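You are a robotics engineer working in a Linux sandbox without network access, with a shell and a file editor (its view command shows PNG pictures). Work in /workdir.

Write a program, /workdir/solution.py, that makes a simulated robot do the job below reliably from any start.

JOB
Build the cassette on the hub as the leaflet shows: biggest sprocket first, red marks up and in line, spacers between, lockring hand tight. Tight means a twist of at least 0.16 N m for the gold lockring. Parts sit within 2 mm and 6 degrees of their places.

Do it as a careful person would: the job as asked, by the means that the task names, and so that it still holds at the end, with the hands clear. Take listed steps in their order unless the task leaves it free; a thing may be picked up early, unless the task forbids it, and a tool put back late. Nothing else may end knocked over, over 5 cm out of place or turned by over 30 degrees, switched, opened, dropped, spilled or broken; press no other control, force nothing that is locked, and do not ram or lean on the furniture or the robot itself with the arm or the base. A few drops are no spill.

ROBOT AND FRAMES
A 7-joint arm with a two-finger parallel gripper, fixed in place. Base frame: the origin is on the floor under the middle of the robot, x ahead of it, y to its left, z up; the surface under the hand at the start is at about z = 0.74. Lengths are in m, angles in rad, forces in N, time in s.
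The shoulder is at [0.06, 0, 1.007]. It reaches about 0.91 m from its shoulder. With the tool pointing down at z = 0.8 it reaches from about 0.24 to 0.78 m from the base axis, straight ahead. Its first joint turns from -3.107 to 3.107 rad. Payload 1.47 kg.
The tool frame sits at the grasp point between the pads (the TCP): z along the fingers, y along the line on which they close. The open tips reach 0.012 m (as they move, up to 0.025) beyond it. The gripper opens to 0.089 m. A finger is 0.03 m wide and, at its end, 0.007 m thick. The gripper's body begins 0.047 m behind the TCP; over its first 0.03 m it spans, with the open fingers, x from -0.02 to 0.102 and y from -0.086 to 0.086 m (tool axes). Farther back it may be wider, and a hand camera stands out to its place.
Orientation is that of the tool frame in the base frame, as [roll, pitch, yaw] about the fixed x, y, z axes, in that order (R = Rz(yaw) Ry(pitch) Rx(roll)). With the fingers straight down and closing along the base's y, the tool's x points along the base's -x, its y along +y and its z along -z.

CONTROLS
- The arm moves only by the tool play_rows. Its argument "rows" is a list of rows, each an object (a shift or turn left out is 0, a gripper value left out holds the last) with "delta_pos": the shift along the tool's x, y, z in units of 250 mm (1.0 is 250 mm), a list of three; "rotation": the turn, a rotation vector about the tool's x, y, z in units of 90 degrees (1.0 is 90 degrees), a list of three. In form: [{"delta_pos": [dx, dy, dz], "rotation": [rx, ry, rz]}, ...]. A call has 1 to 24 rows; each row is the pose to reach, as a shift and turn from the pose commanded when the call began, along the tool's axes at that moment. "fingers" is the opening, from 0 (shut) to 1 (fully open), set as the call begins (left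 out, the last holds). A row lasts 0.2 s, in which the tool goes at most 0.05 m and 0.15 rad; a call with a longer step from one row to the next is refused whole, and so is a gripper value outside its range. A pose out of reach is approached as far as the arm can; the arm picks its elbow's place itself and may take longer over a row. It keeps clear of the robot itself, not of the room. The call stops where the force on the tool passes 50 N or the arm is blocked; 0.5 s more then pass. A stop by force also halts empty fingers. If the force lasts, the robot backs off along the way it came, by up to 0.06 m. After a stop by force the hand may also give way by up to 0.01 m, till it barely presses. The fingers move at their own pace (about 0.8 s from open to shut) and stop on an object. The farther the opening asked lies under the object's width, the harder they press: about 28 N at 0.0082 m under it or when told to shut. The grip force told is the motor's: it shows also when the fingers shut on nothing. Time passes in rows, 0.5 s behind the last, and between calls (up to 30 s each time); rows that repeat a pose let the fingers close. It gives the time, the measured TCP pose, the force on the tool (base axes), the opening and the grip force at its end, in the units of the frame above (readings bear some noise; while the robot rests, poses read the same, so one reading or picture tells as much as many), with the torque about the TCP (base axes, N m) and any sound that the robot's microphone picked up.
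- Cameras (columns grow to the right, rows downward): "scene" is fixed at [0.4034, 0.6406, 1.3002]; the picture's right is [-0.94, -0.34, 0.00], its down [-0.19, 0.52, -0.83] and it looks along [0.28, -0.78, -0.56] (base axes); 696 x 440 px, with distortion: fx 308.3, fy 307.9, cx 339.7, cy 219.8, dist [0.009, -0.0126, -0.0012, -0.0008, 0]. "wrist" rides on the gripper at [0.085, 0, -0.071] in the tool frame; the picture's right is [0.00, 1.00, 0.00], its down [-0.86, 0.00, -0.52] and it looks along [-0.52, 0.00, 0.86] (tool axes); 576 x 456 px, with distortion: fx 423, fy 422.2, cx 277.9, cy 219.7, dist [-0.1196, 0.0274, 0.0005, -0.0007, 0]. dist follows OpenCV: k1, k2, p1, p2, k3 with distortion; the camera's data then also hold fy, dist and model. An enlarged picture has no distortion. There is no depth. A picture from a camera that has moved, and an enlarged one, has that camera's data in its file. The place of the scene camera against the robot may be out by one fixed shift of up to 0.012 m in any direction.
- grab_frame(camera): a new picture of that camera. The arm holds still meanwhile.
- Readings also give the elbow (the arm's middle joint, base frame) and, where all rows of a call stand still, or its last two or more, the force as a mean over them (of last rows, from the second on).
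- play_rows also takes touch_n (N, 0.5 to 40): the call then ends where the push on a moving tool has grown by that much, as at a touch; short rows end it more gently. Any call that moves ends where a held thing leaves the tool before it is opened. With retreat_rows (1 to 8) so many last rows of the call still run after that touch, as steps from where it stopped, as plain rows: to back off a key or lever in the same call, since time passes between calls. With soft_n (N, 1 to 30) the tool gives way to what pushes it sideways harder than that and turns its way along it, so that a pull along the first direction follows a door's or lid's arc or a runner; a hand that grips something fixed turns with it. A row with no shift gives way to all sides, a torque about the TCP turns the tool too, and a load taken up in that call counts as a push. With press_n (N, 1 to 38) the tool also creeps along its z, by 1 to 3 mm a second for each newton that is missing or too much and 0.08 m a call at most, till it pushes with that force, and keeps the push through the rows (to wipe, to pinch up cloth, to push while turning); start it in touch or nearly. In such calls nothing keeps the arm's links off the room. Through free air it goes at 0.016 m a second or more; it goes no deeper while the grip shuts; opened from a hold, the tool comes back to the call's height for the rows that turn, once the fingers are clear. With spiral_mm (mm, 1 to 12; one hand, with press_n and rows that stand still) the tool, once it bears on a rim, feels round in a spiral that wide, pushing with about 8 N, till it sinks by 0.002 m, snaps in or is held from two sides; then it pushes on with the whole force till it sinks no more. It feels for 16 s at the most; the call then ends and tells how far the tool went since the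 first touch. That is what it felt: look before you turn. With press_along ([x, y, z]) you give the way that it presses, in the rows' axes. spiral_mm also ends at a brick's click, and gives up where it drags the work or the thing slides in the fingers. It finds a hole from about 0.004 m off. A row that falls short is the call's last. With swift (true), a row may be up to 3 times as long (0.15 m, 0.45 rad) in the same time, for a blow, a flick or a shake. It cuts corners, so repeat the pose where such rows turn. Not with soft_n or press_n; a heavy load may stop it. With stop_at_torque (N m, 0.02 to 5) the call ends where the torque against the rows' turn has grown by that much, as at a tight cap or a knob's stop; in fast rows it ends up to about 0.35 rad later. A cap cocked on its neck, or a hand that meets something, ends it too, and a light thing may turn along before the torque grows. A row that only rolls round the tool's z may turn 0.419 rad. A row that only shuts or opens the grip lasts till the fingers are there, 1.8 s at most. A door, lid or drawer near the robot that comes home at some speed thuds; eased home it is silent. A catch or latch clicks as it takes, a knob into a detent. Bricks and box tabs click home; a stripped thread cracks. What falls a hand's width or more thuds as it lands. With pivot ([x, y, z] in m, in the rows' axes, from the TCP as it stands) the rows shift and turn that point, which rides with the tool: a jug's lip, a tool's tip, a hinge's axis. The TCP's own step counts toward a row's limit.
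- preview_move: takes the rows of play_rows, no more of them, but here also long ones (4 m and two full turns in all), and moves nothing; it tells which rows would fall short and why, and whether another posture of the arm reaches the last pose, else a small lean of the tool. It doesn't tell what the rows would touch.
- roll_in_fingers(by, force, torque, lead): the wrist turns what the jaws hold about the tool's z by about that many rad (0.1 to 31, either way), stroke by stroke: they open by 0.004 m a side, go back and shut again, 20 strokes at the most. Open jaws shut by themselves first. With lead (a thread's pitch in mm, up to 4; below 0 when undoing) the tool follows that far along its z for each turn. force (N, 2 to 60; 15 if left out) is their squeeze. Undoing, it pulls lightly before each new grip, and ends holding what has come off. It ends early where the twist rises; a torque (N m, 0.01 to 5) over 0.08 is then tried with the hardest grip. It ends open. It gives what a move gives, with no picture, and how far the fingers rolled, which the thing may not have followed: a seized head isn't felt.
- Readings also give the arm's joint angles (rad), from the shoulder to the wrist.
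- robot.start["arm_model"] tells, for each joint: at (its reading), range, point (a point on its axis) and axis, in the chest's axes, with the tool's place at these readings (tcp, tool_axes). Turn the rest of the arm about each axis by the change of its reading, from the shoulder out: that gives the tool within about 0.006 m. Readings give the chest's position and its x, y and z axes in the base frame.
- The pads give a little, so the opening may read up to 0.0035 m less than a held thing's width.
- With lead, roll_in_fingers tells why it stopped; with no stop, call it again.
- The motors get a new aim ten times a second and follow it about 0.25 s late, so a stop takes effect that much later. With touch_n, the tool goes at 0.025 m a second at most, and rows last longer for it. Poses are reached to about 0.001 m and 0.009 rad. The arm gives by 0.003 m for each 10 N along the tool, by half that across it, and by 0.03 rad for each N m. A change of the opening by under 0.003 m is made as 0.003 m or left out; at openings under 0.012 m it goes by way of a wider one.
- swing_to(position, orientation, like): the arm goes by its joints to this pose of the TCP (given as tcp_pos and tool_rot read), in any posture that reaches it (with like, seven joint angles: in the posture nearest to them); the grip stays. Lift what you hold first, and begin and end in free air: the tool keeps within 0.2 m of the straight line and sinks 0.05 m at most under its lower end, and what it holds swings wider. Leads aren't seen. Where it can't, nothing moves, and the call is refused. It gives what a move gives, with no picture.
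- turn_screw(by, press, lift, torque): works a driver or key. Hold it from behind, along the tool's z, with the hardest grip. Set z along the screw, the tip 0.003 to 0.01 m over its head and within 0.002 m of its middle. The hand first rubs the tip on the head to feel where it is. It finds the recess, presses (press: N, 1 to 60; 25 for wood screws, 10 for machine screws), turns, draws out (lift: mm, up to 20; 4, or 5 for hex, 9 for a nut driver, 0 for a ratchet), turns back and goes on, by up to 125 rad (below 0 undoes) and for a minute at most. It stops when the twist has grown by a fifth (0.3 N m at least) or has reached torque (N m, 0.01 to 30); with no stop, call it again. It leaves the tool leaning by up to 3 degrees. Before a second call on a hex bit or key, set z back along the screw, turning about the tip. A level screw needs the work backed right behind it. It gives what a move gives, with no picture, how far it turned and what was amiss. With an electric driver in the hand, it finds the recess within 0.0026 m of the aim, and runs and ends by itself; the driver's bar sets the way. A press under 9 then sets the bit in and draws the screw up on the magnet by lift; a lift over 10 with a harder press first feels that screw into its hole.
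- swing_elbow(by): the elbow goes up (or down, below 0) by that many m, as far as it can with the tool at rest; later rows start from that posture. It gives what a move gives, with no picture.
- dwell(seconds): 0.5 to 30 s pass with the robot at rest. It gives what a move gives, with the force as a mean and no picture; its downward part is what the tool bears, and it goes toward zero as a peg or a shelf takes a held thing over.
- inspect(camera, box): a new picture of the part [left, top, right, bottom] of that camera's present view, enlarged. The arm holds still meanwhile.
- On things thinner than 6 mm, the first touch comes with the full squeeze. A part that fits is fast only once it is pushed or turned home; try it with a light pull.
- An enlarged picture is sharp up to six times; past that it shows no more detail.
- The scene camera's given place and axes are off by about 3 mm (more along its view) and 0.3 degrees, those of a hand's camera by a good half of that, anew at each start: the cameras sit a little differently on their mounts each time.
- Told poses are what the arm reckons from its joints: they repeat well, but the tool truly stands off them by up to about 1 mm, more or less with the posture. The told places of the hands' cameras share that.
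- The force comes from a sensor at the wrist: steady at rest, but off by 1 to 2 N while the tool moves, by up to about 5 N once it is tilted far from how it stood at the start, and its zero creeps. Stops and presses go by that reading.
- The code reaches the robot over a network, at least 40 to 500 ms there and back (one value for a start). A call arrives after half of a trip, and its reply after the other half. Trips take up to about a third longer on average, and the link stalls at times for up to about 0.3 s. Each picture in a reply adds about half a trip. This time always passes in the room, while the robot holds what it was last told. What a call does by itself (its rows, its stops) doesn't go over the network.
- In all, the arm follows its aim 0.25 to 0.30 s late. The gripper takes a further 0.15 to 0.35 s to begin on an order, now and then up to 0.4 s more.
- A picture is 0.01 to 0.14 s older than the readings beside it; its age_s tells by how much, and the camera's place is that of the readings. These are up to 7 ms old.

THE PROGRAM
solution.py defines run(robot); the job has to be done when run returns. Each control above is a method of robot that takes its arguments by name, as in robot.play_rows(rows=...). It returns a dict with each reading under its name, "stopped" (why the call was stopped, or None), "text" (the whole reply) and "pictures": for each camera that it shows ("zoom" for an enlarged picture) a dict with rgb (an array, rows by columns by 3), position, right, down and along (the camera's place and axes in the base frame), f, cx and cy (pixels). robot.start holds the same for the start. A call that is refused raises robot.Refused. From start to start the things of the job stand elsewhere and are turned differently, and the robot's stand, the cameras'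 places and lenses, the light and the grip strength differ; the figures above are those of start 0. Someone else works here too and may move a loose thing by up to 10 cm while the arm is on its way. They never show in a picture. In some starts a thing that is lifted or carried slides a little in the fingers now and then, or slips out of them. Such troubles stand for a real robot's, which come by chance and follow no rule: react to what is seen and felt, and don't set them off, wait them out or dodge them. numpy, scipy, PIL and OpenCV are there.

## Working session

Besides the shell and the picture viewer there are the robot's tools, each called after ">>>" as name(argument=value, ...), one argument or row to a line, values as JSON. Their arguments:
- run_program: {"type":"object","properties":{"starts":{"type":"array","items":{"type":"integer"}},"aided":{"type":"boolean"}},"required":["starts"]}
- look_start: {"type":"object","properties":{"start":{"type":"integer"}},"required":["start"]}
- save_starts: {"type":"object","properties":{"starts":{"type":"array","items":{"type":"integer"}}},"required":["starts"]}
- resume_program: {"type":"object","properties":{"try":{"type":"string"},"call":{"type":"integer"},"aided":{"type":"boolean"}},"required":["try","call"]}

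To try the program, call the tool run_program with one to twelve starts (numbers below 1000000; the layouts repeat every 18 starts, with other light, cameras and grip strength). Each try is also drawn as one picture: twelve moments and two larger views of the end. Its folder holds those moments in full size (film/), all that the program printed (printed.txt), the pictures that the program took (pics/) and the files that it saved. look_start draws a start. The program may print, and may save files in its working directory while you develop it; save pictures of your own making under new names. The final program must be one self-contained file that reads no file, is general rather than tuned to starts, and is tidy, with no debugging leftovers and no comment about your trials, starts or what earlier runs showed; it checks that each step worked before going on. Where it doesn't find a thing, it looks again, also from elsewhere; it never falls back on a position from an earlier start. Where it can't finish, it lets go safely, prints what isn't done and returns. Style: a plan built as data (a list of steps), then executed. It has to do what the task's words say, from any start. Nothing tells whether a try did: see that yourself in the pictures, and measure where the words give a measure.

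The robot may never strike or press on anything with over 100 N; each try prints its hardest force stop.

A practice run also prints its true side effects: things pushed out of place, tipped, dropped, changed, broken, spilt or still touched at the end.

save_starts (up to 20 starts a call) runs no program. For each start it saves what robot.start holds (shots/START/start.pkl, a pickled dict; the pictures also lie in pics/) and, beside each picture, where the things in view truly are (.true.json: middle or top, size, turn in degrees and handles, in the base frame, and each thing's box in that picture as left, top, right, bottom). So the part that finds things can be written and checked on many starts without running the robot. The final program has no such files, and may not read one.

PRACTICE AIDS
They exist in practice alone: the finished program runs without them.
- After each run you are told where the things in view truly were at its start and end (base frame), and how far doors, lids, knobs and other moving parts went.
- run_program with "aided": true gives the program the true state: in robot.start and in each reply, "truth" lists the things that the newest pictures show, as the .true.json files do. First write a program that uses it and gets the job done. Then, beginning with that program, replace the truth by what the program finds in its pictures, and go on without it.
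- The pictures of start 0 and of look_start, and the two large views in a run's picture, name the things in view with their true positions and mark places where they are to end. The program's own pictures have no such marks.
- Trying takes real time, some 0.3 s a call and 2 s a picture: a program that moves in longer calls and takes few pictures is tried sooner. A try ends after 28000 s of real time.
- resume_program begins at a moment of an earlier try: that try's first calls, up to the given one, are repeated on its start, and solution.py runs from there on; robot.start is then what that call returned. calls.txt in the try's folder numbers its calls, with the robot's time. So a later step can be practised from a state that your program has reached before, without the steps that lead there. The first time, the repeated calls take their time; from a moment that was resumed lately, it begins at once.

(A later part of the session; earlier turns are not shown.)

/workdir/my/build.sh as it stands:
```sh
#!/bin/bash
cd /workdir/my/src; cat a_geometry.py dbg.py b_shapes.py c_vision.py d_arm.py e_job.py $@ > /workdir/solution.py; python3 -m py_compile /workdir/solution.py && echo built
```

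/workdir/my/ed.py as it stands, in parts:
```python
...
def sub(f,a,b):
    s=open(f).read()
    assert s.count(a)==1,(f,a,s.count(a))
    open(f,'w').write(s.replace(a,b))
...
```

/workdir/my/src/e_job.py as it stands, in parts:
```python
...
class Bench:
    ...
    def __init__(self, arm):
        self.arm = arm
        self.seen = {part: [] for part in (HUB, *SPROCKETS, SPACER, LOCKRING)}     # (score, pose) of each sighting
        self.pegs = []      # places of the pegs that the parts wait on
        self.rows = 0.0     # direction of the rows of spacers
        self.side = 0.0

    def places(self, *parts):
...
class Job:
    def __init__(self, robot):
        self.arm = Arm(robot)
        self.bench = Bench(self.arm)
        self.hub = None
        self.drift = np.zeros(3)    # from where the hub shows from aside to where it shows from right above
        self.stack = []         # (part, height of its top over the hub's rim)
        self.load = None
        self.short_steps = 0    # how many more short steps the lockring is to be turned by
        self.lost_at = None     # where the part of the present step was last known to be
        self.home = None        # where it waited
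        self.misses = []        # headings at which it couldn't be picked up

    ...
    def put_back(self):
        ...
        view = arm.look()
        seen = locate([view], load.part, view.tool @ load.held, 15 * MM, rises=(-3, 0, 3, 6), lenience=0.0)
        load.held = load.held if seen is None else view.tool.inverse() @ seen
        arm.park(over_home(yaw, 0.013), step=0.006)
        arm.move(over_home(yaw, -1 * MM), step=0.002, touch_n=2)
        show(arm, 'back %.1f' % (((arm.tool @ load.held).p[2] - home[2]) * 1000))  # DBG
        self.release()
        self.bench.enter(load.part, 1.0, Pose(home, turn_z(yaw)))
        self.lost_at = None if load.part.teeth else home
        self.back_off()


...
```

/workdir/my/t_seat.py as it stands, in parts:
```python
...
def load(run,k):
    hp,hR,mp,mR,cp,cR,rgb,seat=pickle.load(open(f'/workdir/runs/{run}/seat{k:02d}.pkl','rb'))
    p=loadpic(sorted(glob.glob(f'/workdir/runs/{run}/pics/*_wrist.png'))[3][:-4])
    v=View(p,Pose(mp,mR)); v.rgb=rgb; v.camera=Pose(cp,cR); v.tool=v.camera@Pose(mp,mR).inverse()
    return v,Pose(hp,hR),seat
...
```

```bash
cd /workdir/my; cat src/a_geometry.py src/dbg.py src/b_shapes.py src/d_arm.py src/x5.py
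```

```text
"""Builds the cassette on the hub: sprockets from big to small, spacers between, then the lockring."""
from collections import Counter
from dataclasses import dataclass
from itertools import combinations, product

import cv2
import numpy as np
from scipy.spatial.transform import Rotation

MM = 0.001
UP = np.array([0.0, 0.0, 1.0])

SHOULDER = np.array([0.06, 0.0, 1.007])
LONGEST_STRETCH = 0.63
WRIST_LIMIT = 2.6
TRAVEL_HEIGHT = 0.912
ARM_GIVE = 0.3 * MM                         # per newton
LEANS = np.radians([0, 10, 16, 22, 27])
CAMERA_PLACE = np.array([0.0849, 0.0002, -0.0707])
CAMERA_AXES = np.array([[0.0, 1.0, 0.0], [-0.856, 0.0, -0.517], [-0.517, 0.0, 0.856]])
FINGER_COLOUR = np.array([0.368, 0.336, 0.296])     # shares of red, green and blue in average light
PAST_THE_LOAD = np.array([-0.27, 0.0, 1.0])     # a line of sight, in the tool's axes, that no held part blocks

BENCH_HEIGHT = 0.739
BOARD_HEIGHT = 0.748
CHAIN_PITCH = 12.7 * MM
SPACER_RADII = (17.5 * MM, 20.9 * MM)
SPACER_THICKNESS = 2.36 * MM
LOCKRING_RADII = (11.7 * MM, 20.0 * MM)
FLANGE_RADIUS = 29 * MM
FLANGE_DEPTH = 35.2 * MM
THREAD_LEAD = 1.06 * MM / (2 * np.pi)       # per radian
THREAD_START = 14.5 * MM                    # the lockring's top over the hub's rim where its thread catches
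THREAD_END = 8.0 * MM                       # and where it is home
TURNING_BITE = 4.6 * MM                     # how far the finger tips reach below its top while they turn it
SNUG, HAND_TIGHT = 0.16, 0.24               # N m

ATTEMPTS = 12
WIGGLES = [(5, 0.4 * MM, 0.026), (5, 0.8 * MM, 0.04), (7, 0.9 * MM, 0.04), (8, 1.4 * MM, 0.05)]     # push, sway, turn


class Setback(Exception):
    """An attempt went wrong; the step can be tried again."""


# ---------------------------------------------------------------- geometry

def wrap(angle):
    return (angle + np.pi) % (2 * np.pi) - np.pi


def unit(v):
    return v / np.maximum(np.linalg.norm(v, axis=-1, keepdims=True), 1e-12)


def turn_z(angle):
    return Rotation.from_euler("z", angle).as_matrix()


def turn_y(angle):
    return Rotation.from_euler("y", angle).as_matrix()


def pointing_down(heading, lean=0.0):
    """Tool axes with the fingers down, their tips leaning toward the camera's side."""
    return turn_z(heading) @ turn_y(lean) @ np.diag([-1.0, 1.0, -1.0])


def azimuth(point):
    return np.arctan2(point[1] - SHOULDER[1], point[0] - SHOULDER[0])


def wrist_angle(point, heading):
    """About what the last joint reads with the tool pointing down at this point."""
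    return wrap(azimuth(point) - heading - np.pi)


def heading_for(point, wrist):
    return azimuth(point) - wrist - np.pi


def stretch(tool):
    """How far from the shoulder the wrist's centre has to be for this tool pose."""
    along = tool.R[:, 2]
    flange = tool.p - 0.247 * along - SHOULDER
    return float(np.linalg.norm(flange - 0.076 * unit(flange - (flange @ along) * along)))


def strain(tool):
    """Zero for a tool pose that the arm reaches with ease; grows quickly beyond that."""
    wrist = wrist_angle(tool.p, tool.heading)
    return 2000 * max(stretch(tool) - LONGEST_STRETCH, 0) + 200 * max(abs(wrist) - WRIST_LIMIT, 0)


def level_distance(a, b):
    return float(np.linalg.norm(a[:2] - b[:2]))


def ring_points(radius, z=0.0, count=36):
    angles = np.linspace(0, 2 * np.pi, count, endpoint=False)
    return np.c_[radius * np.cos(angles), radius * np.sin(angles), np.full(count, z)]


class Pose:
    """A rigid placement: position p and axes R."""

    def __init__(self, p=(0.0, 0.0, 0.0), R=None):
        self.p = np.array(p, float)
        self.R = np.eye(3) if R is None else np.array(R, float)

    def __matmul__(self, other):
        return Pose(self.p + self.R @ other.p, self.R @ other.R)

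    def inverse(self):
        return Pose(-self.R.T @ self.p, self.R.T)

    def apply(self, points):
        return points @ self.R.T + self.p

    def nudged(self, step):
        """Shifted by step[:3] and turned about its own origin by the rotation vector step[3:]."""
        return Pose(self.p + step[:3], Rotation.from_rotvec(step[3:]).as_matrix() @ self.R)

    def offset_from(self, other):
        return np.r_[self.p - other.p, Rotation.from_matrix(self.R @ other.R.T).as_rotvec()]

    def raised(self, height):
        return Pose(self.p + height * UP, self.R)

    def at_height(self, z):
        return self.raised(z - self.p[2])

    def spun(self, angle):
        return Pose(self.p, self.R @ turn_z(angle))

    @property
    def yaw(self):
        return np.arctan2(self.R[1, 0], self.R[0, 0])

    @property
    def heading(self):
        """The yaw of a tool that points down."""
        return wrap(self.yaw + np.pi)

    @property
    def lean(self):
        """The lean of a tool that points down."""
        return np.arcsin(self.R[2, 0])

    @property
    def tilt(self):
        return np.arccos(np.clip(self.R[2, 2], -1.0, 1.0))


NOMINAL_MOUNT = Pose(CAMERA_PLACE, unit(CAMERA_AXES).T)


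import pickle  # DBG
np.set_printoptions(suppress=True, precision=2, linewidth=200)  # DBG
LOG = open("log.txt", "w")  # DBG
def log(*a): print(*a, file=LOG, flush=True)  # DBG
def fmt(P): return f"{P.p*1000} yaw {np.degrees(P.yaw):.1f} tilt {np.degrees(P.R[:2,2])}"  # DBG
def dbg_note(s):  # DBG
    known = ('clock','tcp_pos','tool_rot','force:','torque','gripper_width','grasp_force','joint angles','elbow','joints allow','chest')  # DBG
    ex = [x for x in s.reply['text'].split('\n') if not x.startswith(known)]  # DBG
    if ex and s.reply is not s.robot.start: log('   note:', [x[:200] for x in ex])  # DBG
def show(s, tag):  # DBG
    l = s.reply  # DBG
    log(' ', tag, 't', l['clock'], 'p', s.tool.p*1000, 'err', s.tool.offset_from(s.aim)*1000, 'F', l['force'], 'T', l['torque'], 'w', l['gripper_width'], 'g', l['grasp_force'], 'q', np.array(l['joint angles'])[[2,6]])  # DBG


# ---------------------------------------------------------------- shapes of the parts

class Outline:
    """Edge samples of a thing in its own frame.

    `faces` is, for an edge that shows from one side only, the direction of that side, else zero.
    """

    def __init__(self, points, tangents, faces=None):
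        self.points, self.tangents = points, tangents
        self.faces = np.zeros_like(points) if faces is None else faces

    def __add__(self, other):
        return Outline(np.vstack([self.points, other.points]), np.vstack([self.tangents, other.tangents]),
                       np.vstack([self.faces, other.faces]))

    def seen_from(self, side):
        """The same edges, showing only to eyes on their right (side 1) or left (side -1)."""
        return Outline(self.points, self.tangents, side * np.cross(self.tangents, UP))

    def lowered(self, depth):
        return Outline(self.points - depth * UP, self.tangents, self.faces)

    def only(self, keep):
        return Outline(self.points[keep], self.tangents[keep], self.faces[keep])

    def in_view(self, view, pose):
        """The edge samples that the view can show, with their pixels and edge normals there."""
        points = pose.apply(self.points)
        pixels = view.project(points)
        along = unit(view.project(points + 1e-5 * self.tangents @ pose.R.T) - pixels)
        facing = ((self.faces @ pose.R.T) * unit(view.camera.p - points)).sum(axis=1)
        keep = view.contains(pixels) & ((facing > 0.05) | ~self.faces.any(axis=1))
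        return self.points[keep], pixels[keep], np.c_[along[:, 1], -along[:, 0]][keep]


def path_outline(corners, spacing):
    """Evenly spaced samples along a polyline."""
    steps = np.diff(corners, axis=0)
    ends = np.cumsum(np.linalg.norm(steps, axis=1))
    count = max(int(round(ends[-1] / spacing)), 1)
    at = (np.arange(count) + 0.5) * ends[-1] / count
    index = np.searchsorted(ends, at)
    tangents = unit(steps[index])
    return Outline(corners[index + 1] - tangents * (ends[index] - at)[:, None], tangents)


def polar_outline(angles, radii, z, spacing):
    return path_outline(np.c_[radii * np.cos(angles), radii * np.sin(angles), np.full(len(angles), z)], spacing)


def circle_outline(radius, z=0.0, spacing=0.8 * MM):
    return polar_outline(np.linspace(0, 2 * np.pi, 181), radius, z, spacing)


def spline_outline(inner, outer, half_width, marked_half_width, z=0.0):
    """Nine splines: at the inner radius around every 40 degrees, widest at the red mark."""
    degrees = np.arange(0.0, 360.1, 0.2)
    off_middle = abs((degrees + 20) % 40 - 20)
    limit = np.where(abs(wrap(np.radians(degrees))) < np.radians(20), marked_half_width, half_width)
    return polar_outline(np.radians(degrees), np.where(off_middle < limit, inner, outer), z, 0.55 * MM)


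def finger_outline():
    """Straight silhouette edges of the fully open fingers, in the tool frame."""
    lines = [((-11, 44.4, 11.0), (12, 44.4, 11.0)), ((-14.5, 44.4, 7), (-14.5, 44.4, -16)),
             ((16, 47.5, 9.3), (16, 50.5, 9.3)), ((16, 51.1, 8), (16, 51.1, -2)),
             ((16, 51.9, -7), (16, 51.9, -18))]
    pieces = [path_outline(np.array(line) * [1, side, 1] * MM, 0.7 * MM) for line in lines for side in (-1, 1)]
    return sum(pieces[1:], pieces[0])


def tip_reach(opening):
    """How far the finger tips stand beyond the TCP at this opening."""
    return np.sqrt((54.7 * MM) ** 2 - (opening / 2 - 9.4 * MM) ** 2) - 29.4 * MM


def hand_points(opening):
    """Points on the underside of the fingers, their links and the camera, in the tool frame."""
    finger = [(0, 0), (0, 7), (10, 7), (20, 7.5), (30, 8), (40, 18), (50, 32), (59, 41), (90, 41), (15, 0), (30, 0)]
    points = [(x * MM, side * (opening / 2 + out * MM), tip_reach(opening) - up * MM)
              for up, out in finger for x in (-15, -7, 0, 7, 15) for side in (-1, 1)]
    body = [(x, -47) for x in (-20, 20, 40, 60, 80, 102)] + [(102, -70), (102, -95), (-40, -80), (-45, -120)]
    return np.array(points + [(x * MM, y * MM, z * MM) for x, z in body for y in range(-60, 61, 10)])


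def clearance(points, posts):
    """The least distance from the points to upright posts, given as rows of x, y, top height and radius."""
    aside = np.linalg.norm(points[:, None, :2] - posts[:, :2], axis=2) - posts[:, 3]
    return float(np.maximum(aside, points[:, None, 2] - posts[:, 2]).min())


@dataclass(frozen=True, eq=False)
class Part:
    """A kind of part. Its origin is the middle of its top face; x points to its red mark, if any."""

    name: str
    outline: Outline        # all its edges, for measuring
    template: Outline       # its plainest edges, for searching
    least_score: float      # how well the template has to match
    least_share: float      # how much of the outline has to match
    waits_at: float         # height of its top as it is laid out
    thickness: float = 0.0
    width: float = 0.0      # what the gripper reads on it
    bite: float = 0.0       # how far the finger tips reach below its top
    weight: float = 0.0     # N, roughly
    teeth: int = 0

    def contact(self, place, heading):
        """How far off its middle, along the heading, the jaws meet the part: they close on the nearest teeth."""
        if not self.teeth:
            return 0.0
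        return -self.width / 2 * np.sin(wrap(self.teeth * (place.yaw - heading - np.pi / 2)) / self.teeth)

    def slant(self, place, heading):
        """How far below its middle one of the jaws meets a tilted part."""
        return self.width / 2 * abs(place.R[:, 2] @ turn_z(heading)[:, 1])

    def grip(self, place, heading, lean):
        """The tool pose that holds the part where it lies. A leaning hand grips near its low corner."""
        axes, leaning = pointing_down(heading, lean), min(lean / 0.35, 1.0)
        spot = place.apply(np.array([*(turn_z(heading - place.yaw)[:2, 0] * leaning * self.contact(place, heading)), 0]))
        spot -= (self.bite + self.slant(place, heading)) * UP
        return Pose(spot - axes @ [-11 * MM * leaning, 0.0, tip_reach(self.width)], axes)

    def overhang(self, held):
        """How far the fingers' lowest corner stands below the part's top, given its pose in the tool frame."""
        corners = [(x, y * self.width / 2, tip_reach(self.width)) for x in (-15 * MM, 15 * MM) for y in (-1, 1)]
        return -held.inverse().apply(np.array(corners))[:, 2].min()


def sprocket(teeth):
    pitch_radius = CHAIN_PITCH / 2 / np.sin(np.pi / teeth)
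    angles = np.linspace(0, 2 * np.pi, 100 * teeth + 1)
    phase = abs((angles * teeth / (2 * np.pi) + 0.5) % 1 - 0.5)
    height = np.interp(phase, [0, 0.062, 0.11, 0.158, 0.2, 0.24, 0.3, 0.39, 0.5],
                       [2.0, 1.97, 1.18, 0.09, -1.09, -2.01, -2.92, -3.62, -3.86]) * MM
    rim = polar_outline(angles, pitch_radius + height, 0.0, 1.0 * MM)
    bore = spline_outline(16.26 * MM, 17.45 * MM, 8.1, 13.3)
    return Part(f"{teeth}-tooth sprocket", rim + bore, rim, 0.66, 0.6, 0.7765, thickness=1.8 * MM,
                width=2 * pitch_radius + 1.7 * MM, bite=(4.3 if teeth > 11 else 3.7) * MM, weight=0.002 * teeth ** 2,
                teeth=teeth)


def spacer():
    inner, outer = (circle_outline(r) for r in SPACER_RADII)
    walls = inner.lowered(SPACER_THICKNESS).seen_from(-1) + outer.lowered(SPACER_THICKNESS).seen_from(1)
    return Part("spacer", inner + outer + walls, inner + outer, 0.66, 0.56, 0.771, thickness=SPACER_THICKNESS,
                width=41.3 * MM, bite=5.0 * MM)


def lockring():
    inner, outer = LOCKRING_RADII
    chamfer = 0.65 * MM
    edges = (circle_outline(inner, -chamfer) + circle_outline(inner + chamfer)
             + circle_outline(outer, -chamfer) + circle_outline(outer - chamfer))
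    return Part("lockring", edges, circle_outline(inner + 0.2 * MM) + circle_outline(outer), 0.7, 0.54, 0.7595,
                thickness=12 * MM, width=39.1 * MM, bite=7.0 * MM, weight=0.4)


def hub():
    """Its origin is the middle of the freehub's rim; the axle stands out above it."""
    edges = (circle_outline(5 * MM, 12 * MM) + circle_outline(7.5 * MM, 8 * MM) + circle_outline(8.5 * MM, 7 * MM)
             + circle_outline(15.07 * MM) + spline_outline(15.52 * MM, 16.32 * MM, 12.5, 17.4)
             + spline_outline(16.02 * MM, 17.25 * MM, 9.8, 14.8, -0.9 * MM))
    template = (circle_outline(5 * MM, 12 * MM, 0.4 * MM) + circle_outline(8.5 * MM, 7 * MM, 0.7 * MM)
                + circle_outline(15.1 * MM, 0.0, 1.2 * MM) + circle_outline(FLANGE_RADIUS, -FLANGE_DEPTH, 1.5 * MM))
    return Part("hub", edges, template, 0.4, 0.5, 0.857)


SPROCKETS = [sprocket(teeth) for teeth in (21, 19, 17, 16, 15, 14, 13, 12, 11)]
SPACER, LOCKRING, HUB = spacer(), lockring(), hub()
STACKING_ORDER = [part for wheel in SPROCKETS for part in (SPACER, wheel)][1:] + [LOCKRING]


# ---------------------------------------------------------------- the arm

class Arm:
    """Moves the tool to poses in the base frame, keeping track of the pose last commanded."""

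    def __init__(self, robot):
        self.robot = robot
        self.mount, self.balance = NOMINAL_MOUNT, 1.0
        self.note(robot.start)
        self.aim = self.tool

    def note(self, reply):
        self.tool = Pose(reply["tcp_pos"], Rotation.from_euler("xyz", reply["tool_rot"]).as_matrix())
        self.force, self.torque = np.array(reply["force"]), np.array(reply["torque"])
        self.opening = reply["gripper_width"]
        self.joints = reply["joint angles"]
        self.reply = reply  # DBG
        dbg_note(self)  # DBG

    def play(self, poses, **options):
        """Runs through the poses, one row each; returns whether the tool got to the last."""
        rows = []
        for pose in poses:
            step = self.aim.inverse() @ pose
            rows.append({"delta_pos": (step.p / 0.25).tolist(),
                         "rotation": (Rotation.from_matrix(step.R).as_rotvec() / (np.pi / 2)).tolist()})
        reply = self.robot.play_rows(rows=rows, **options)
        self.note(reply)
        miss = self.tool.offset_from(poses[-1])
        on_line = np.linalg.norm(miss[:2]) < 3 * MM and np.linalg.norm(miss[3:]) < 0.03
        cut_short = bool(reply["stopped"]) or "out of reach" in reply["text"]
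        if "press_n" in options and not cut_short:
            self.aim = poses[-1].at_height(self.tool.p[2] - ARM_GIVE * max(self.force[2], 0.0))
        elif not cut_short:
            self.aim = poses[-1]
        elif on_line and "now the measured one" not in reply["text"]:
            self.aim = poses[-1].at_height(self.tool.p[2])
        else:
            self.aim = self.tool
        if "left the tool" in reply["text"]:
            show(self, 'SLIPPED')  # DBG
            raise Setback("it slipped out of the fingers")
        arrived = on_line and abs(miss[2]) < 4 * MM and not cut_short
        if not arrived and "press_n" not in options and "touch_n" not in options: log("   not arrived", miss * 1000, reply["stopped"])  # DBG
        return arrived

    def follow(self, poses, settle=0, **options):
        poses = poses + poses[-1:] * settle
        return all(self.play(poses[i:i + 24], **options) for i in range(0, len(poses), 24))

    def move(self, *targets, step=0.04, settle=0, **options):
        """Goes straight to each target in turn."""
        poses, start = [], self.aim
        for target in targets:
            poses += straight_path(start, target, step)
            start = target
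        return self.follow(poses, settle, **options)

    def travel(self, target):
        """Goes to a pose by way of the travel height; a shoulder that has wound itself up is unwound once."""
        arrived = self.follow(route(self.aim, target), settle=2)
        if not arrived or abs(self.joints[0]) > 2.6 or abs(self.joints[2]) > 1.6:
            log('   unwinding', self.joints)  # DBG
            self.rise()
            self.swing(resting_pose(self.aim))
            arrived = self.follow(route(self.aim, target), settle=2)
        if arrived:
            self.catch_up()
        return arrived

    def rise(self):
        """Goes up and in, to where it can swing freely."""
        if self.aim.p[2] < 1.0:
            self.follow(route(self.aim, resting_pose(self.aim)), settle=1)

    def catch_up(self):
        """At rest in free air, corrects the commanded pose by any miss that isn't mere scatter; tells if it did."""
        miss = self.tool.offset_from(self.aim)
        off = abs(miss) > [0.55 * MM, 0.55 * MM, 0.7 * MM, 0.008, 0.008, 0.008]
        self.aim = self.aim.nudged(miss * off)
        return off.any()

    def park(self, target, step=0.01):
        """Goes to a pose in free air and corrects until the readings agree with it."""
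        for _ in range(3):
            if not self.move(target, step=step, settle=1):
                return False
            if not self.catch_up():
                break
        return True

    def swing(self, target):
        """Goes by the joints to a pose high in free air; returns whether it could."""
        posture = [azimuth(target.p), 0.1, 0.0, 1.8, 0.0, 1.2, wrist_angle(target.p, target.heading)]
        try:
            self.note(self.robot.swing_to(position=target.p.tolist(), like=[float(q) for q in posture],
                                          orientation=Rotation.from_matrix(target.R).as_euler("xyz").tolist()))
        except self.robot.Refused:
            return False
        arrived = np.linalg.norm(self.tool.p - target.p) < 3 * MM
        self.aim = target if arrived else self.tool
        return arrived

    def set_opening(self, opening):
        self.play([self.aim], fingers=float(np.clip((opening + 1 * MM) / 0.09, 0.0, 1.0)))

    def twist_about(self, point):
        """The torque on the tool about the upright axis through a point."""
        return self.torque[2] + np.cross(self.tool.p - point, self.force)[2]

    def picture(self):
        return self.robot.grab_frame(camera="wrist")["pictures"]["wrist"]

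    def look(self):
        return View(self.picture(), self.mount, self.balance)


def straight_path(start, end, step):
    way = end.offset_from(start)
    count = int(np.ceil(max(np.linalg.norm(way[:3]) / step, np.linalg.norm(way[3:]) / 0.14, 1e-6)))
    return [start.nudged(way * (i + 1) / count) for i in range(count)]


def level_path(start, end):
    """Tool poses along a line, with the wrist angle and the lean changing evenly."""
    first, last = (np.array([*pose.p, wrist_angle(pose.p, pose.heading), pose.lean]) for pose in (start, end))
    turn = abs(last - first)[3:].sum() + abs(wrap(azimuth(end.p) - azimuth(start.p)))
    count = int(np.ceil(max(np.linalg.norm(end.p - start.p) / 0.04, turn / 0.13, 1e-6)))
    return [Pose(at[:3], pointing_down(heading_for(at[:3], at[3]), at[4]))
            for at in np.linspace(first, last, count + 1)[1:]]


def route(start, end):
    """Tool poses up to the travel height, across, and down."""
    over_start, over_end = (pose.at_height(max(pose.p[2], TRAVEL_HEIGHT)) for pose in (start, end))
    corners = [start, over_start, *level_path(over_start, over_end), end]
    return [pose for pair in zip(corners, corners[1:]) for pose in straight_path(*pair, 0.045)]


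def resting_pose(tool):
    """A pose high over the bench, in the same direction from the shoulder and with the same heading."""
    return Pose(SHOULDER + 0.55 * turn_z(azimuth(tool.p))[:, 0], pointing_down(tool.heading))


def viewpoint(angle, radius):
    """A tool pose from which the camera surveys the bench at this azimuth and distance from the shoulder."""
    reach = min(radius, 0.56)
    outward = turn_y(-np.arctan2(radius - reach, 0.35))
    place = SHOULDER + reach * turn_z(angle)[:, 0]
    return Pose(place, turn_z(angle) @ outward @ pointing_down(-np.pi / 2, 0.26)).at_height(1.06)


def overhead(camera):
    """The tool pose that puts the camera at this place, looking straight down."""
    axes = pointing_down(heading_for(camera, 0.0), 0.54)
    return Pose(camera - axes @ CAMERA_PLACE, axes)


_play = Arm.play
Arm.drop_in = None
def play(self, poses, **options):
    if self.drop_in is None or 'fingers' in options or 'touch_n' in options or 'press_n' in options or JOB.load is None:
        return _play(self, poses, **options)
    if self.drop_in >= len(poses):
        self.drop_in -= len(poses)
        return _play(self, poses, **options)
    k = self.drop_in
    while k < len(poses) and JOB.load.part is not SPACER and 4 * MM < level_distance((poses[k] @ JOB.load.held).p, JOB.hub.p) < 0.12:
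        k += 1
    if k >= len(poses):
        self.drop_in = 0
        return _play(self, poses, **options)
    self.drop_in, w = None, self.opening
    _play(self, poses[:k + 1] + [poses[k]])
    _play(self, [self.aim], fingers=min((w + 8 * MM) / 0.09, 1))
    log('  INJECTED drop at', self.tool.p * 1000, 'from hub', (self.tool.p - JOB.hub.p) * 1000)
    _play(self, [self.aim], fingers=(w - 11 * MM) / 0.09)
    raise Setback('dropped')
Arm.play = play

def run(robot):
    global JOB
    JOB = job = Job(robot); plan = make_plan()
    rng = np.random.default_rng(int(abs(robot.start['joint angles'][0]) * 1e4) + SEED)
    for index, step in enumerate(plan):
        log('=====', step.title)
        job.arm.drop_in = int(rng.integers(5, 34)) if 2 <= index < 20 and rng.random() < RATE else None
        if not carry_out(job, step):
            carry_out(job, Step("let go", Job.give_up))
            print("Not done: " + step.title)
            return
    print("done")
SEED, RATE = 0, 0.6
```

```bash
cd /workdir/my; cat src/c_vision.py; cat ed.py sm.sh lg.sh dl.sh
```

```text
# ---------------------------------------------------------------- seeing

def sample(image, pixels):
    """Bilinear values of an image at an array of (column, row) places of shape (m, n, 2)."""
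    pixels = pixels.astype(np.float32)
    return cv2.remap(image, pixels[..., 0], pixels[..., 1], cv2.INTER_LINEAR, borderMode=cv2.BORDER_REPLICATE)


def edge_directions(image):
    """Doubled-angle edge directions: of about unit length on edges and zero elsewhere."""
    gx, gy = (cv2.Sobel(image, cv2.CV_32F, *order) / 8 for order in ((1, 0), (0, 1)))
    weight = 1 / ((gx * gx + gy * gy).sum(axis=2) + 25)
    return np.dstack([(gx * gx - gy * gy).sum(axis=2) * weight, 2 * (gx * gy).sum(axis=2) * weight])


class View:
    """A hand-camera picture, placed in the base frame through the calibrated mount."""

    def __init__(self, picture, mount, balance=1.0):
        self.rgb, self.balance = picture["rgb"], balance
        axes = np.array([picture["right"], picture["down"], picture["along"]], float).T
        told = Pose(picture["position"], Rotation.from_matrix(axes).as_matrix())
        self.tool = told @ NOMINAL_MOUNT.inverse()
        self.camera = self.tool @ mount
        self.focal = np.array([picture["f"], picture.get("fy", picture["f"])], float)
        self.centre = np.array([picture["cx"], picture["cy"]], float)
        self.dist = np.array(picture.get("dist", np.zeros(5)), float)
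        self.size = np.array(self.rgb.shape[1::-1])
        self._smooth, self._directions = {}, {}

    def project(self, points):
        local = (points - self.camera.p) @ self.camera.R
        xy = local[..., :2] / np.maximum(local[..., 2:], 1e-3)
        k1, k2, p1, p2, k3 = self.dist
        x, y = xy[..., 0], xy[..., 1]
        r2 = np.minimum(x * x + y * y, 1.5)
        gain = 1 + r2 * (k1 + r2 * (k2 + r2 * k3))
        xy = np.stack([x * gain + 2 * p1 * x * y + p2 * (r2 + 2 * x * x),
                       y * gain + 2 * p2 * x * y + p1 * (r2 + 2 * y * y)], axis=-1)
        return xy * self.focal + self.centre

    def contains(self, pixels, margin=2):
        return ((pixels >= margin) & (pixels <= self.size - 1 - margin)).all(axis=-1)

    def in_line(self, point, other):
        """Whether two points show at about the same place."""
        return np.linalg.norm(self.project(point) - self.project(other)) < 10 * MM * self.pixels_per_metre(point)

    def pixels_per_metre(self, point):
        return self.focal[0] / max((point - self.camera.p) @ self.camera.R[:, 2], 0.02)

    def middle_at(self, z):
        """Where the camera's axis meets the level plane at height z."""
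        along = self.camera.R[:, 2]
        return self.camera.p + along * (z - self.camera.p[2]) / along[2]

    def smooth(self, sigma):
        """The picture blurred, on a scale that evens out contrast between dark and bright."""
        sigma = round(sigma, 1)
        if sigma not in self._smooth:
            self._smooth[sigma] = cv2.GaussianBlur(np.sqrt(self.rgb.astype(np.float32) + 20) * 20, (0, 0), sigma)
        return self._smooth[sigma]

    def agreement(self, outline, pose, sigma=1.2):
        """How well the picture's edges run along an outline: up to 1."""
        if sigma not in self._directions:
            self._directions[sigma] = edge_directions(self.smooth(sigma) * max(sigma, 1.0))
        _, pixels, normals = outline.in_view(self, pose)
        if len(pixels) < 20:
            return 0.0
        doubled = np.c_[normals[:, 0] ** 2 - normals[:, 1] ** 2, 2 * normals[:, 0] * normals[:, 1]]
        return float((sample(self._directions[sigma], pixels[None])[0] * doubled).sum(axis=1).mean())

    def colours(self, points):
        """Shares of red, green and blue at base-frame points, as three rows."""
        rgb = (sample(self.rgb, self.project(points)[None])[0] + 5.0) * self.balance
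        return (rgb / rgb.sum(axis=1, keepdims=True)).T

    def redness(self, points):
        red, green, blue = self.colours(points)
        return red - 2 * green + blue


class EdgeMap:
    """A view's edges as they would lie on planes parallel to a frame's xy plane, for template search."""

    CELL = 1.0 * MM

    def __init__(self, view, frame, half_span):
        self.view, self.frame = view, frame
        self.steps = np.arange(-half_span, half_span, self.CELL)
        self._fields = {}

    def field(self, rise):
        key = round(rise / MM)
        if key not in self._fields:
            x, y = np.meshgrid(self.steps, self.steps)
            pixels = self.view.project(self.frame.apply(np.dstack([x, y, np.full_like(x, rise)])))
            blur = max(0.5 * self.CELL * self.view.pixels_per_metre(self.frame.raised(rise).p), 0.5)
            flat = cv2.GaussianBlur(sample(self.view.smooth(blur), pixels), (0, 0), 0.7)
            self._fields[key] = edge_directions(flat) * self.view.contains(pixels)[..., None]
        return self._fields[key]

    def match(self, outline, rise, yaw):
        """For each cell, how well the outline fits with its origin there."""
        points = outline.points @ turn_z(yaw).T
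        doubled = 2 * (np.arctan2(outline.tangents[:, 1], outline.tangents[:, 0]) + yaw) + np.pi
        votes = np.c_[np.cos(doubled), np.sin(doubled)] / len(points)
        half = int(abs(points[:, :2]).max() / self.CELL) + 2
        cells = np.round(points[:, :2] / self.CELL).astype(int) + half
        levels = np.round(points[:, 2] / (3 * MM))
        total = 0.0
        for level in np.unique(levels):
            on = levels == level
            kernel = np.zeros((2 * half + 1, 2 * half + 1, 2), np.float32)
            np.add.at(kernel, (cells[on, 1], cells[on, 0]), votes[on])
            field = cv2.copyMakeBorder(self.field(rise + points[on, 2].mean()), *[half] * 4, cv2.BORDER_CONSTANT)
            total = total + cv2.matchTemplate(field, kernel, cv2.TM_CCORR)
        return total

    def detect(self, part, rise=0.0, lenience=0.0, most=24):
        """(score, pose) of all that looks like the part with its top this far over the frame's plane."""
        yaws = np.arange(8) * np.pi / 4 / part.teeth if part.teeth else [0.0]
        scores = np.array([self.match(part.template, rise, yaw) for yaw in yaws])
        best, found = scores.max(axis=0), []
        for _ in range(most):
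            row, column = np.unravel_index(best.argmax(), best.shape)
            if best[row, column] < part.least_score - lenience:
                break
            pose = self.frame @ Pose([*self.steps[[column, row]], rise], turn_z(yaws[scores[:, row, column].argmax()]))
            if has_colour_of(part, self.view, pose):
                found.append((float(best[row, column]), turned_to_mark(part, self.view, pose)[0]))
            cv2.circle(best, (int(column), int(row)), 12, 0.0, -1)
        return found


def has_colour_of(part, view, pose):
    """Spacers are blue, the lockring is golden and the hub stands on a blue plate."""
    if part is SPACER:
        red, _, blue = view.colours(pose.apply(ring_points(np.mean(SPACER_RADII))))
        return np.median(blue - red) > 0.05
    if part is LOCKRING:
        return np.median(view.redness(pose.apply(ring_points(np.mean(LOCKRING_RADII))))) < -0.055
    if part is HUB:
        red, _, blue = view.colours(pose.at_height(BENCH_HEIGHT + 5 * MM).apply(ring_points(35 * MM)))
        return np.mean(blue - red > 0.04) > 0.3
    return True


def turned_to_mark(part, view, pose):
    """The pose spun so that x points to the red mark, and whether that mark shows clearly."""
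    if part is HUB:
        turns = np.radians(np.arange(0, 360, 4))
        mark = np.c_[np.full(6, 16.2), np.zeros(6), np.linspace(-30, -8, 6)] * MM
    elif part.teeth:
        turns = np.arange(part.teeth) * 2 * np.pi / part.teeth
        mark = np.c_[np.linspace(17.2, min(20.5, part.width / MM / 2 - 4.6), 6), np.zeros((6, 2))] * MM
    else:
        return pose, True
    red = np.array([view.redness(pose.spun(turn).apply(mark)).mean() for turn in turns])
    if part is HUB:
        red *= [pose.spun(turn).R[:, 0] @ (view.camera.p - pose.p) > 16 * MM for turn in turns]
        red = (np.roll(red, 2) + np.roll(red, 1) + red + np.roll(red, -1) + np.roll(red, -2)) / 5
    return pose.spun(turns[red.argmax()]), red.max() - np.median(red) > 0.08


def nearest_edges(view, pixels, normals, reach):
    """For each pixel, the signed distance along its normal to the best edge, and that edge's strength."""
    step = max(0.5, reach / 12)
    offsets = np.arange(-np.ceil(reach / step) - 2, np.ceil(reach / step) + 3) * step
    profile = sample(view.smooth(max(0.8, reach / 5)), pixels[:, None] + offsets[:, None] * normals[:, None])
    slope = np.linalg.norm(profile[:, 2:] - profile[:, :-2], axis=2) / (2 * step) * max(1.0, reach / 4)
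    before, middle, after = slope[:, :-2], slope[:, 1:-1], slope[:, 2:]
    offsets = offsets[2:-2]
    merit = np.sqrt(middle) * np.exp(-(offsets / reach) ** 2) * ((middle >= before) & (middle >= after))
    at = np.arange(len(pixels)), merit.argmax(axis=1)
    bend = np.minimum(before[at] - 2 * middle[at] + after[at], -1e-6)
    distance = offsets[at[1]] + step * np.clip((before[at] - after[at]) / (2 * bend), -0.5, 0.5)
    return distance, np.where(merit[at] > 0, middle[at], 0.0)


def fit_outline(views, outline, start, leeway, reaches=(1.0, 0.7, 0.5, 0.35, 0.25, 0.25), prior=None):
    """Pull a pose onto the pictures' edges; returns it with the share of its outline that matches.

    leeway is the expected spread about the prior (three shifts, three turns); reaches are in mm.
    """
    pose, prior, share = start, prior or start, 0.0
    stiffness = np.diag(1 / np.asarray(leeway, float) ** 2)
    for reach in reaches:
        matches = []
        for view in views:
            points, pixels, normals = outline.in_view(view, pose)
            if len(points) < 20:
                return pose, 0.0
            scale = view.pixels_per_metre(pose.p)
            window = max(reach * MM * scale, 1.5)
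            distance, strength = nearest_edges(view, pixels, normals, window)
            matches.append((view, points, pixels + distance[:, None] * normals, normals,
                            np.clip((strength - 1.5) / 2.5, 0, 1), window, scale))
        for _ in range(4):
            hessian, gradient, shares = stiffness.copy(), stiffness @ prior.offset_from(pose), []
            for view, points, edges, normals, trust, window, scale in matches:
                world = pose.apply(points)
                pixels = view.project(world)
                error = ((edges - pixels) * normals).sum(axis=1)
                by_shift = np.stack([((view.project(world + 1e-5 * axis) - pixels) * normals).sum(axis=1) / 1e-5
                                     for axis in np.eye(3)], axis=1)
                jacobian = np.c_[by_shift, np.cross(world - pose.p, by_shift)]
                weight = trust / (1 + (error / (0.3 * window)) ** 2) ** 2 / window ** 2
                hessian += jacobian.T @ (jacobian * weight[:, None])
                gradient += jacobian.T @ (error * weight)
                shares.append(np.mean(trust * (abs(error) < max(0.13 * MM * scale, 0.7))))
            pose, share = pose.nudged(np.linalg.solve(hessian, gradient)), float(np.mean(shares))
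    return pose, share


def measure(views, part, guess, tilt_leeway=0.002, shifts=((0, 0, 0),)):
    """The best fit of a part near a guess, started at each of the shifts (mm), and its matching share."""
    spin = 0.05 if part.teeth or part is HUB else 1e-4
    leeway = [3 * MM] * 3 + [tilt_leeway] * 2 + [spin]
    fits = [fit_outline(views, part.outline, Pose(guess.p + np.array(shift) * MM, guess.R), leeway,
                        reaches=reaches, prior=guess)
            for shift in shifts for reaches in ((0.7, 0.5, 0.35, 0.25, 0.25), (2, 1.5, 1, 0.7, 0.5, 0.35, 0.25, 0.25))]
    return max(fits, key=lambda fit: fit[1])


def along_sight(view, point, distances):
    """Shifts (mm) along the line of sight to a point: where one picture leaves the most doubt."""
    return [distance * unit(point - view.camera.p) for distance in distances]


def locate(views, part, guess, radius, rises=(-4, 0, 4), tilt_leeway=0.03, steepest=0.35, lenience=0.12, others=()):
    """The part's pose within a radius of a guess, or None if it doesn't show there.

    It is tried at these rises (mm) over the guess, and at ever greater tilts until it fits well.
    What shows at the other places given is passed over.
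    """
    view = views[0]

    def eligible(start):
        return (level_distance(start.p, guess.p) < radius and has_colour_of(part, view, start)
                and not any(view.in_line(start.p, other) for other in others))

    def promise(entry):
        return entry[0] + sum(other.agreement(part.template, entry[1], 2.0) for other in views[1:])

    pose, share = measure(views, part, guess, tilt_leeway)
    share *= eligible(pose)
    for ring, tilt in enumerate(np.arange(0.0, steepest, 0.17)):
        found = []
        for axis in ring_points(tilt, count=min(6 * ring, 18) or 1):
            edges = EdgeMap(view, guess.nudged(np.r_[0.0, 0.0, 0.0, axis]), radius + part.width / 2 + 5 * MM)
            found += [entry for rise in rises for entry in edges.detect(part, rise * MM, 0.42, most=5)
                      if eligible(entry[1])]
        fits = [measure(views, part, start, 0.08 if tilt else tilt_leeway, along_sight(view, start.p, (-1.5, 0, 1.5)))
                for _, start in sorted(found, key=promise)[-4:]]
        fit, fit_share = max((fit for fit in fits if eligible(fit[0])), key=lambda fit: fit[1], default=(None, 0.0))
        if fit_share > share + min(0.35 * tilt, 0.12):      # a ring fits a mirrored tilt about as well as its own
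            pose, share = fit, fit_share
        if share > part.least_share + (0.15 if part.teeth else 0.06):
            break
    pose, marked = max((turned_to_mark(part, other, pose) for other in views), key=lambda turned: turned[1])
    log('   locate', part.name, fmt(pose), 'share %.2f' % share, marked, 'shift', (pose.p - guess.p) * 1000, 'level %.2f' % tilt)  # DBG
    return pose if share > part.least_share - lenience and marked else None


def measure_hub(view, guess, lenience=0.0):
    """The hub's upright pose within a few millimetres of a guess, or None if it doesn't show there."""
    pose, share = measure([view], HUB, guess)
    if share < HUB.least_share + 0.12:
        pose, share = measure([view], HUB, guess, shifts=list(product((-1.5, 0, 1.5), (-1.5, 0, 1.5), (-2, 0, 2))))
    log('   hub', fmt(pose), 'share %.2f' % share, 'moved', (pose.p - guess.p) * 1000)  # DBG
    return Pose(pose.p, turn_z(pose.yaw)) if share > HUB.least_share - lenience else None


def hub_drift(view, hub, ring):
    """How far to the picture's side of its known place the hub shows through a held ring; None if it's unclear."""
    eye, points = ring.inverse().apply(view.camera.p), (ring.inverse() @ hub).apply(HUB.outline.points)
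    crossing = eye + (points - eye) * eye[2] / (eye[2] - points[:, 2:])
    visible = HUB.outline.only(np.linalg.norm(crossing, axis=1) < 14.8 * MM)
    fits = [fit_outline([view], visible, Pose(hub.p + np.array([x, y, 0]) * MM, hub.R), [2 * MM] * 2 + [1e-4] * 4,
                        reaches=(0.7, 0.5, 0.35, 0.25, 0.25), prior=hub) for x, y in product((-0.8, 0, 0.8), repeat=2)]
    pose, share = max(fits, key=lambda fit: fit[1])
    side = unit(view.camera.R[:, 0] * [1, 1, 0])
    log('   drift', (pose.p - hub.p) * 1000, 'side', side * (side @ (pose.p - hub.p)) * 1000, 'share %.2f' % share)  # DBG
    return side * (side @ (pose.p - hub.p)) if share > 0.42 else None


def measure_on_hub(view, part, hub, seat):
    """A sprocket's best fit on the hub's axis, from its seat upward, and its matching share."""
    places = [hub.raised(height) for height in np.arange(seat - 2 * MM, 8 * MM, 0.5 * MM)]
    guess = max(places, key=lambda place: view.agreement(part.template, place))
    return measure([view], part, guess, shifts=[(0, 0, rise) for rise in (-1, 0, 1)])


def spacer_shows(view, hub, seat):
    """Whether a blue ring lies round the hub on the camera's side, anywhere from its seat upward."""
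    ring = ring_points(np.mean(SPACER_RADII))
    near = ring[unit(ring)[:, :2] @ unit((view.camera.p - hub.p)[:2]) > 0.5]
    colours = [view.colours(near + hub.raised(height).p) for height in np.arange(seat, 0.0, 1 * MM)]
    log('   blue', np.array([np.mean(blue - red > 0.05) for red, _, blue in colours])[::3])  # DBG
    return any(np.mean(blue - red > 0.05) > 0.6 for red, _, blue in colours)


def rim_is_covered(view, hub):
    """Whether something blue lies across the hub's rim."""
    red, _, blue = view.colours(hub.apply(ring_points(15 * MM, count=72)))
    log('   rim blue %.2f' % np.mean(blue - red > 0.12))  # DBG
    return np.mean(blue - red > 0.12) > 0.08


def colour_balance(picture):
    """Gains for red, green and blue that take out the colour cast, judged by the fully open fingers."""
    view = View(picture, NOMINAL_MOUNT)
    pads = np.array(list(product(range(-10, 11, 2), (-44.4, 44.4), range(-14, 5, 2)))) * MM
    return FINGER_COLOUR / np.median(view.colours(view.tool.apply(pads)), axis=1)


def calibrate_mount(pictures):
    """The camera's true mount, from where the fully open fingers show; and how well they match."""
    views = [View(picture, NOMINAL_MOUNT) for picture in pictures]
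    for view in views:
        view.camera = NOMINAL_MOUNT
    fits = [fit_outline(views, finger_outline(), Pose(depth * MM * NOMINAL_MOUNT.R[:, 2]), [3 * MM] * 3 + [0.003] * 3,
                        reaches=(3, 2, 1.2, 0.8, 0.5, 0.4, 0.4), prior=Pose()) for depth in (-6, -3, 0, 3, 6)]
    fingers, share = max(fits, key=lambda fit: fit[1])
    return fingers.inverse() @ NOMINAL_MOUNT, share
import os
os.chdir('/workdir/my/src')
def sub(f,a,b):
    s=open(f).read()
    assert s.count(a)==1,(f,a,s.count(a))
    open(f,'w').write(s.replace(a,b))
def between(f,a,b,new):
    s=open(f).read()
    assert s.count(a)==1,(f,a,s.count(a))
    i=s.index(a); j=s.index(b,i)
    open(f,'w').write(s[:i]+new+s[j:])
#!/bin/bash
# compact per-part summary of a run's log
python3 - "$@" <<'PY'
import re,sys
for run in sys.argv[1:]:
    print('##',run); out=''
    for l in open(f'/workdir/runs/{run}/log.txt'):
        if l.startswith('====='):
            if out: print(out)
            out=l[6:].strip().replace('put on the ','').replace('put on ','').replace('-tooth sprocket','T')[:9]+':'
        elif l.startswith('  grip: cost'): g=re.search(r'wrists (\S+) (\S+) lean (\S+) gap (\S+)',l); G=f' w{g[1]}/{g[2]} L{g[3]}'
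        elif l.startswith('  weight'): out+=G+' wt'+l.split()[1]
        elif l.startswith('   locate'):
            t=[float(x) for x in re.search(r'tilt \[([^\]]*)\]',l)[1].split()]; s=float(re.search(r'share (\S+)',l)[1])
            if s>0.55 and max(map(abs,t))>3: out+=' TILT%.0f'%max(map(abs,t))
        elif l.startswith('   hub'):
            s=float(re.search(r'share (\S+)',l)[1])
            if s<0.6: out+=' HUB%.2f'%s
        elif l.startswith('   drift'):
            d=[float(x) for x in re.search(r'side \[([^\]]*)\]',l)[1].split()]; out+=' d%.1f,%.1f'%(d[0],d[1])+('' if float(l.split()[-1])>0.42 else '?')
        elif l.startswith('  insert'):
            w=l.split(); out+=(' g'+w[3]+' >' if not out.endswith('|') and '>' not in out.split('!')[-1] else '')+' '+w[1]
        elif l.startswith('  seat:'): out+=' S'+l.split()[1]+'/'+l.split()[4]
        elif l.startswith('  lies at'): out+=' lies'+re.sub(r'\s+',' ',l[9:].split(']')[0])+']'
        elif l.startswith('   blue'): out+=' blue'+l.split()[1].strip('[]')
        elif l.startswith('TROUBLE'): out+=' !'+l[8:].strip()+'!'
        elif l.startswith('  stroke'): out+=l.strip()[:22]
        elif l.startswith('  ring at'): out+=' %.1f'%float(l.split()[2])
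        elif l.startswith('   unwinding'): out+=' UNWIND'
        elif l.startswith('   not arrived'): out+=' NA'
        elif l.startswith('  held') and float(l.split()[1])>0.1: out+=' held'+l.split()[1]
        elif l.startswith('  turned') and abs(float(l.split()[3]))>0.1: out+=' (%s:%s)'%(l.split()[1],l.split()[3])
    print(out)
PY
#!/bin/bash
# usage: lg.sh run from-pattern lines
grep -v "mean force" /workdir/runs/$1/log.txt | grep -A$3 -m1 -- "$2" | sed -e 's/ T \[[^]]*\]//' -e 's/; the commanded pose now.*//' -e "s/the force on the tool changed by as much as was asked/touch/" | grep -v "note: \[.stopped in row" | cut -c1-${4:-200}
#!/bin/bash
# recovery log: dl.sh run
awk '/^=====/{h=$0; on=0} /INJECTED|SLIPPED|TROUBLE/{if(!on)print h; on=1} on' /workdir/runs/$1/log.txt | grep -v "mean force\|note:\|^   hub\|^   drift\|^  sight\|^  over\|^  hover\|off axis\|wiggle\|rim blue 0.00\|   blue\|^survey\|\]$.*sprocket \[" | sed -e 's/ err \[[^]]*\]//; s/ T \[[^]]*\]//; s/ q \[[^]]*\]//; s/ shift \[[^]]*\]//; s/-tooth sprocket/T/; s/  */ /g' | cut -c1-${2:-130}
```

```bash
cd /workdir/my; python3 - <<'E'
from ed import *
sub('e_job.py',"        self.lost_at = None if load.part.teeth else home\n","        self.lost_at = None\n")
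sub('e_job.py',"        self.side = 0.0\n","        self.side = 0.0     # direction between the last two views from above\n")
E
./build.sh x5.py; python3 -m pyflakes /workdir/solution.py 2>/dev/null | head; ls /workdir/runs | tail -5
```

```text
built
028_start8
028_start9
029_start10
029_start12
029_start13
```

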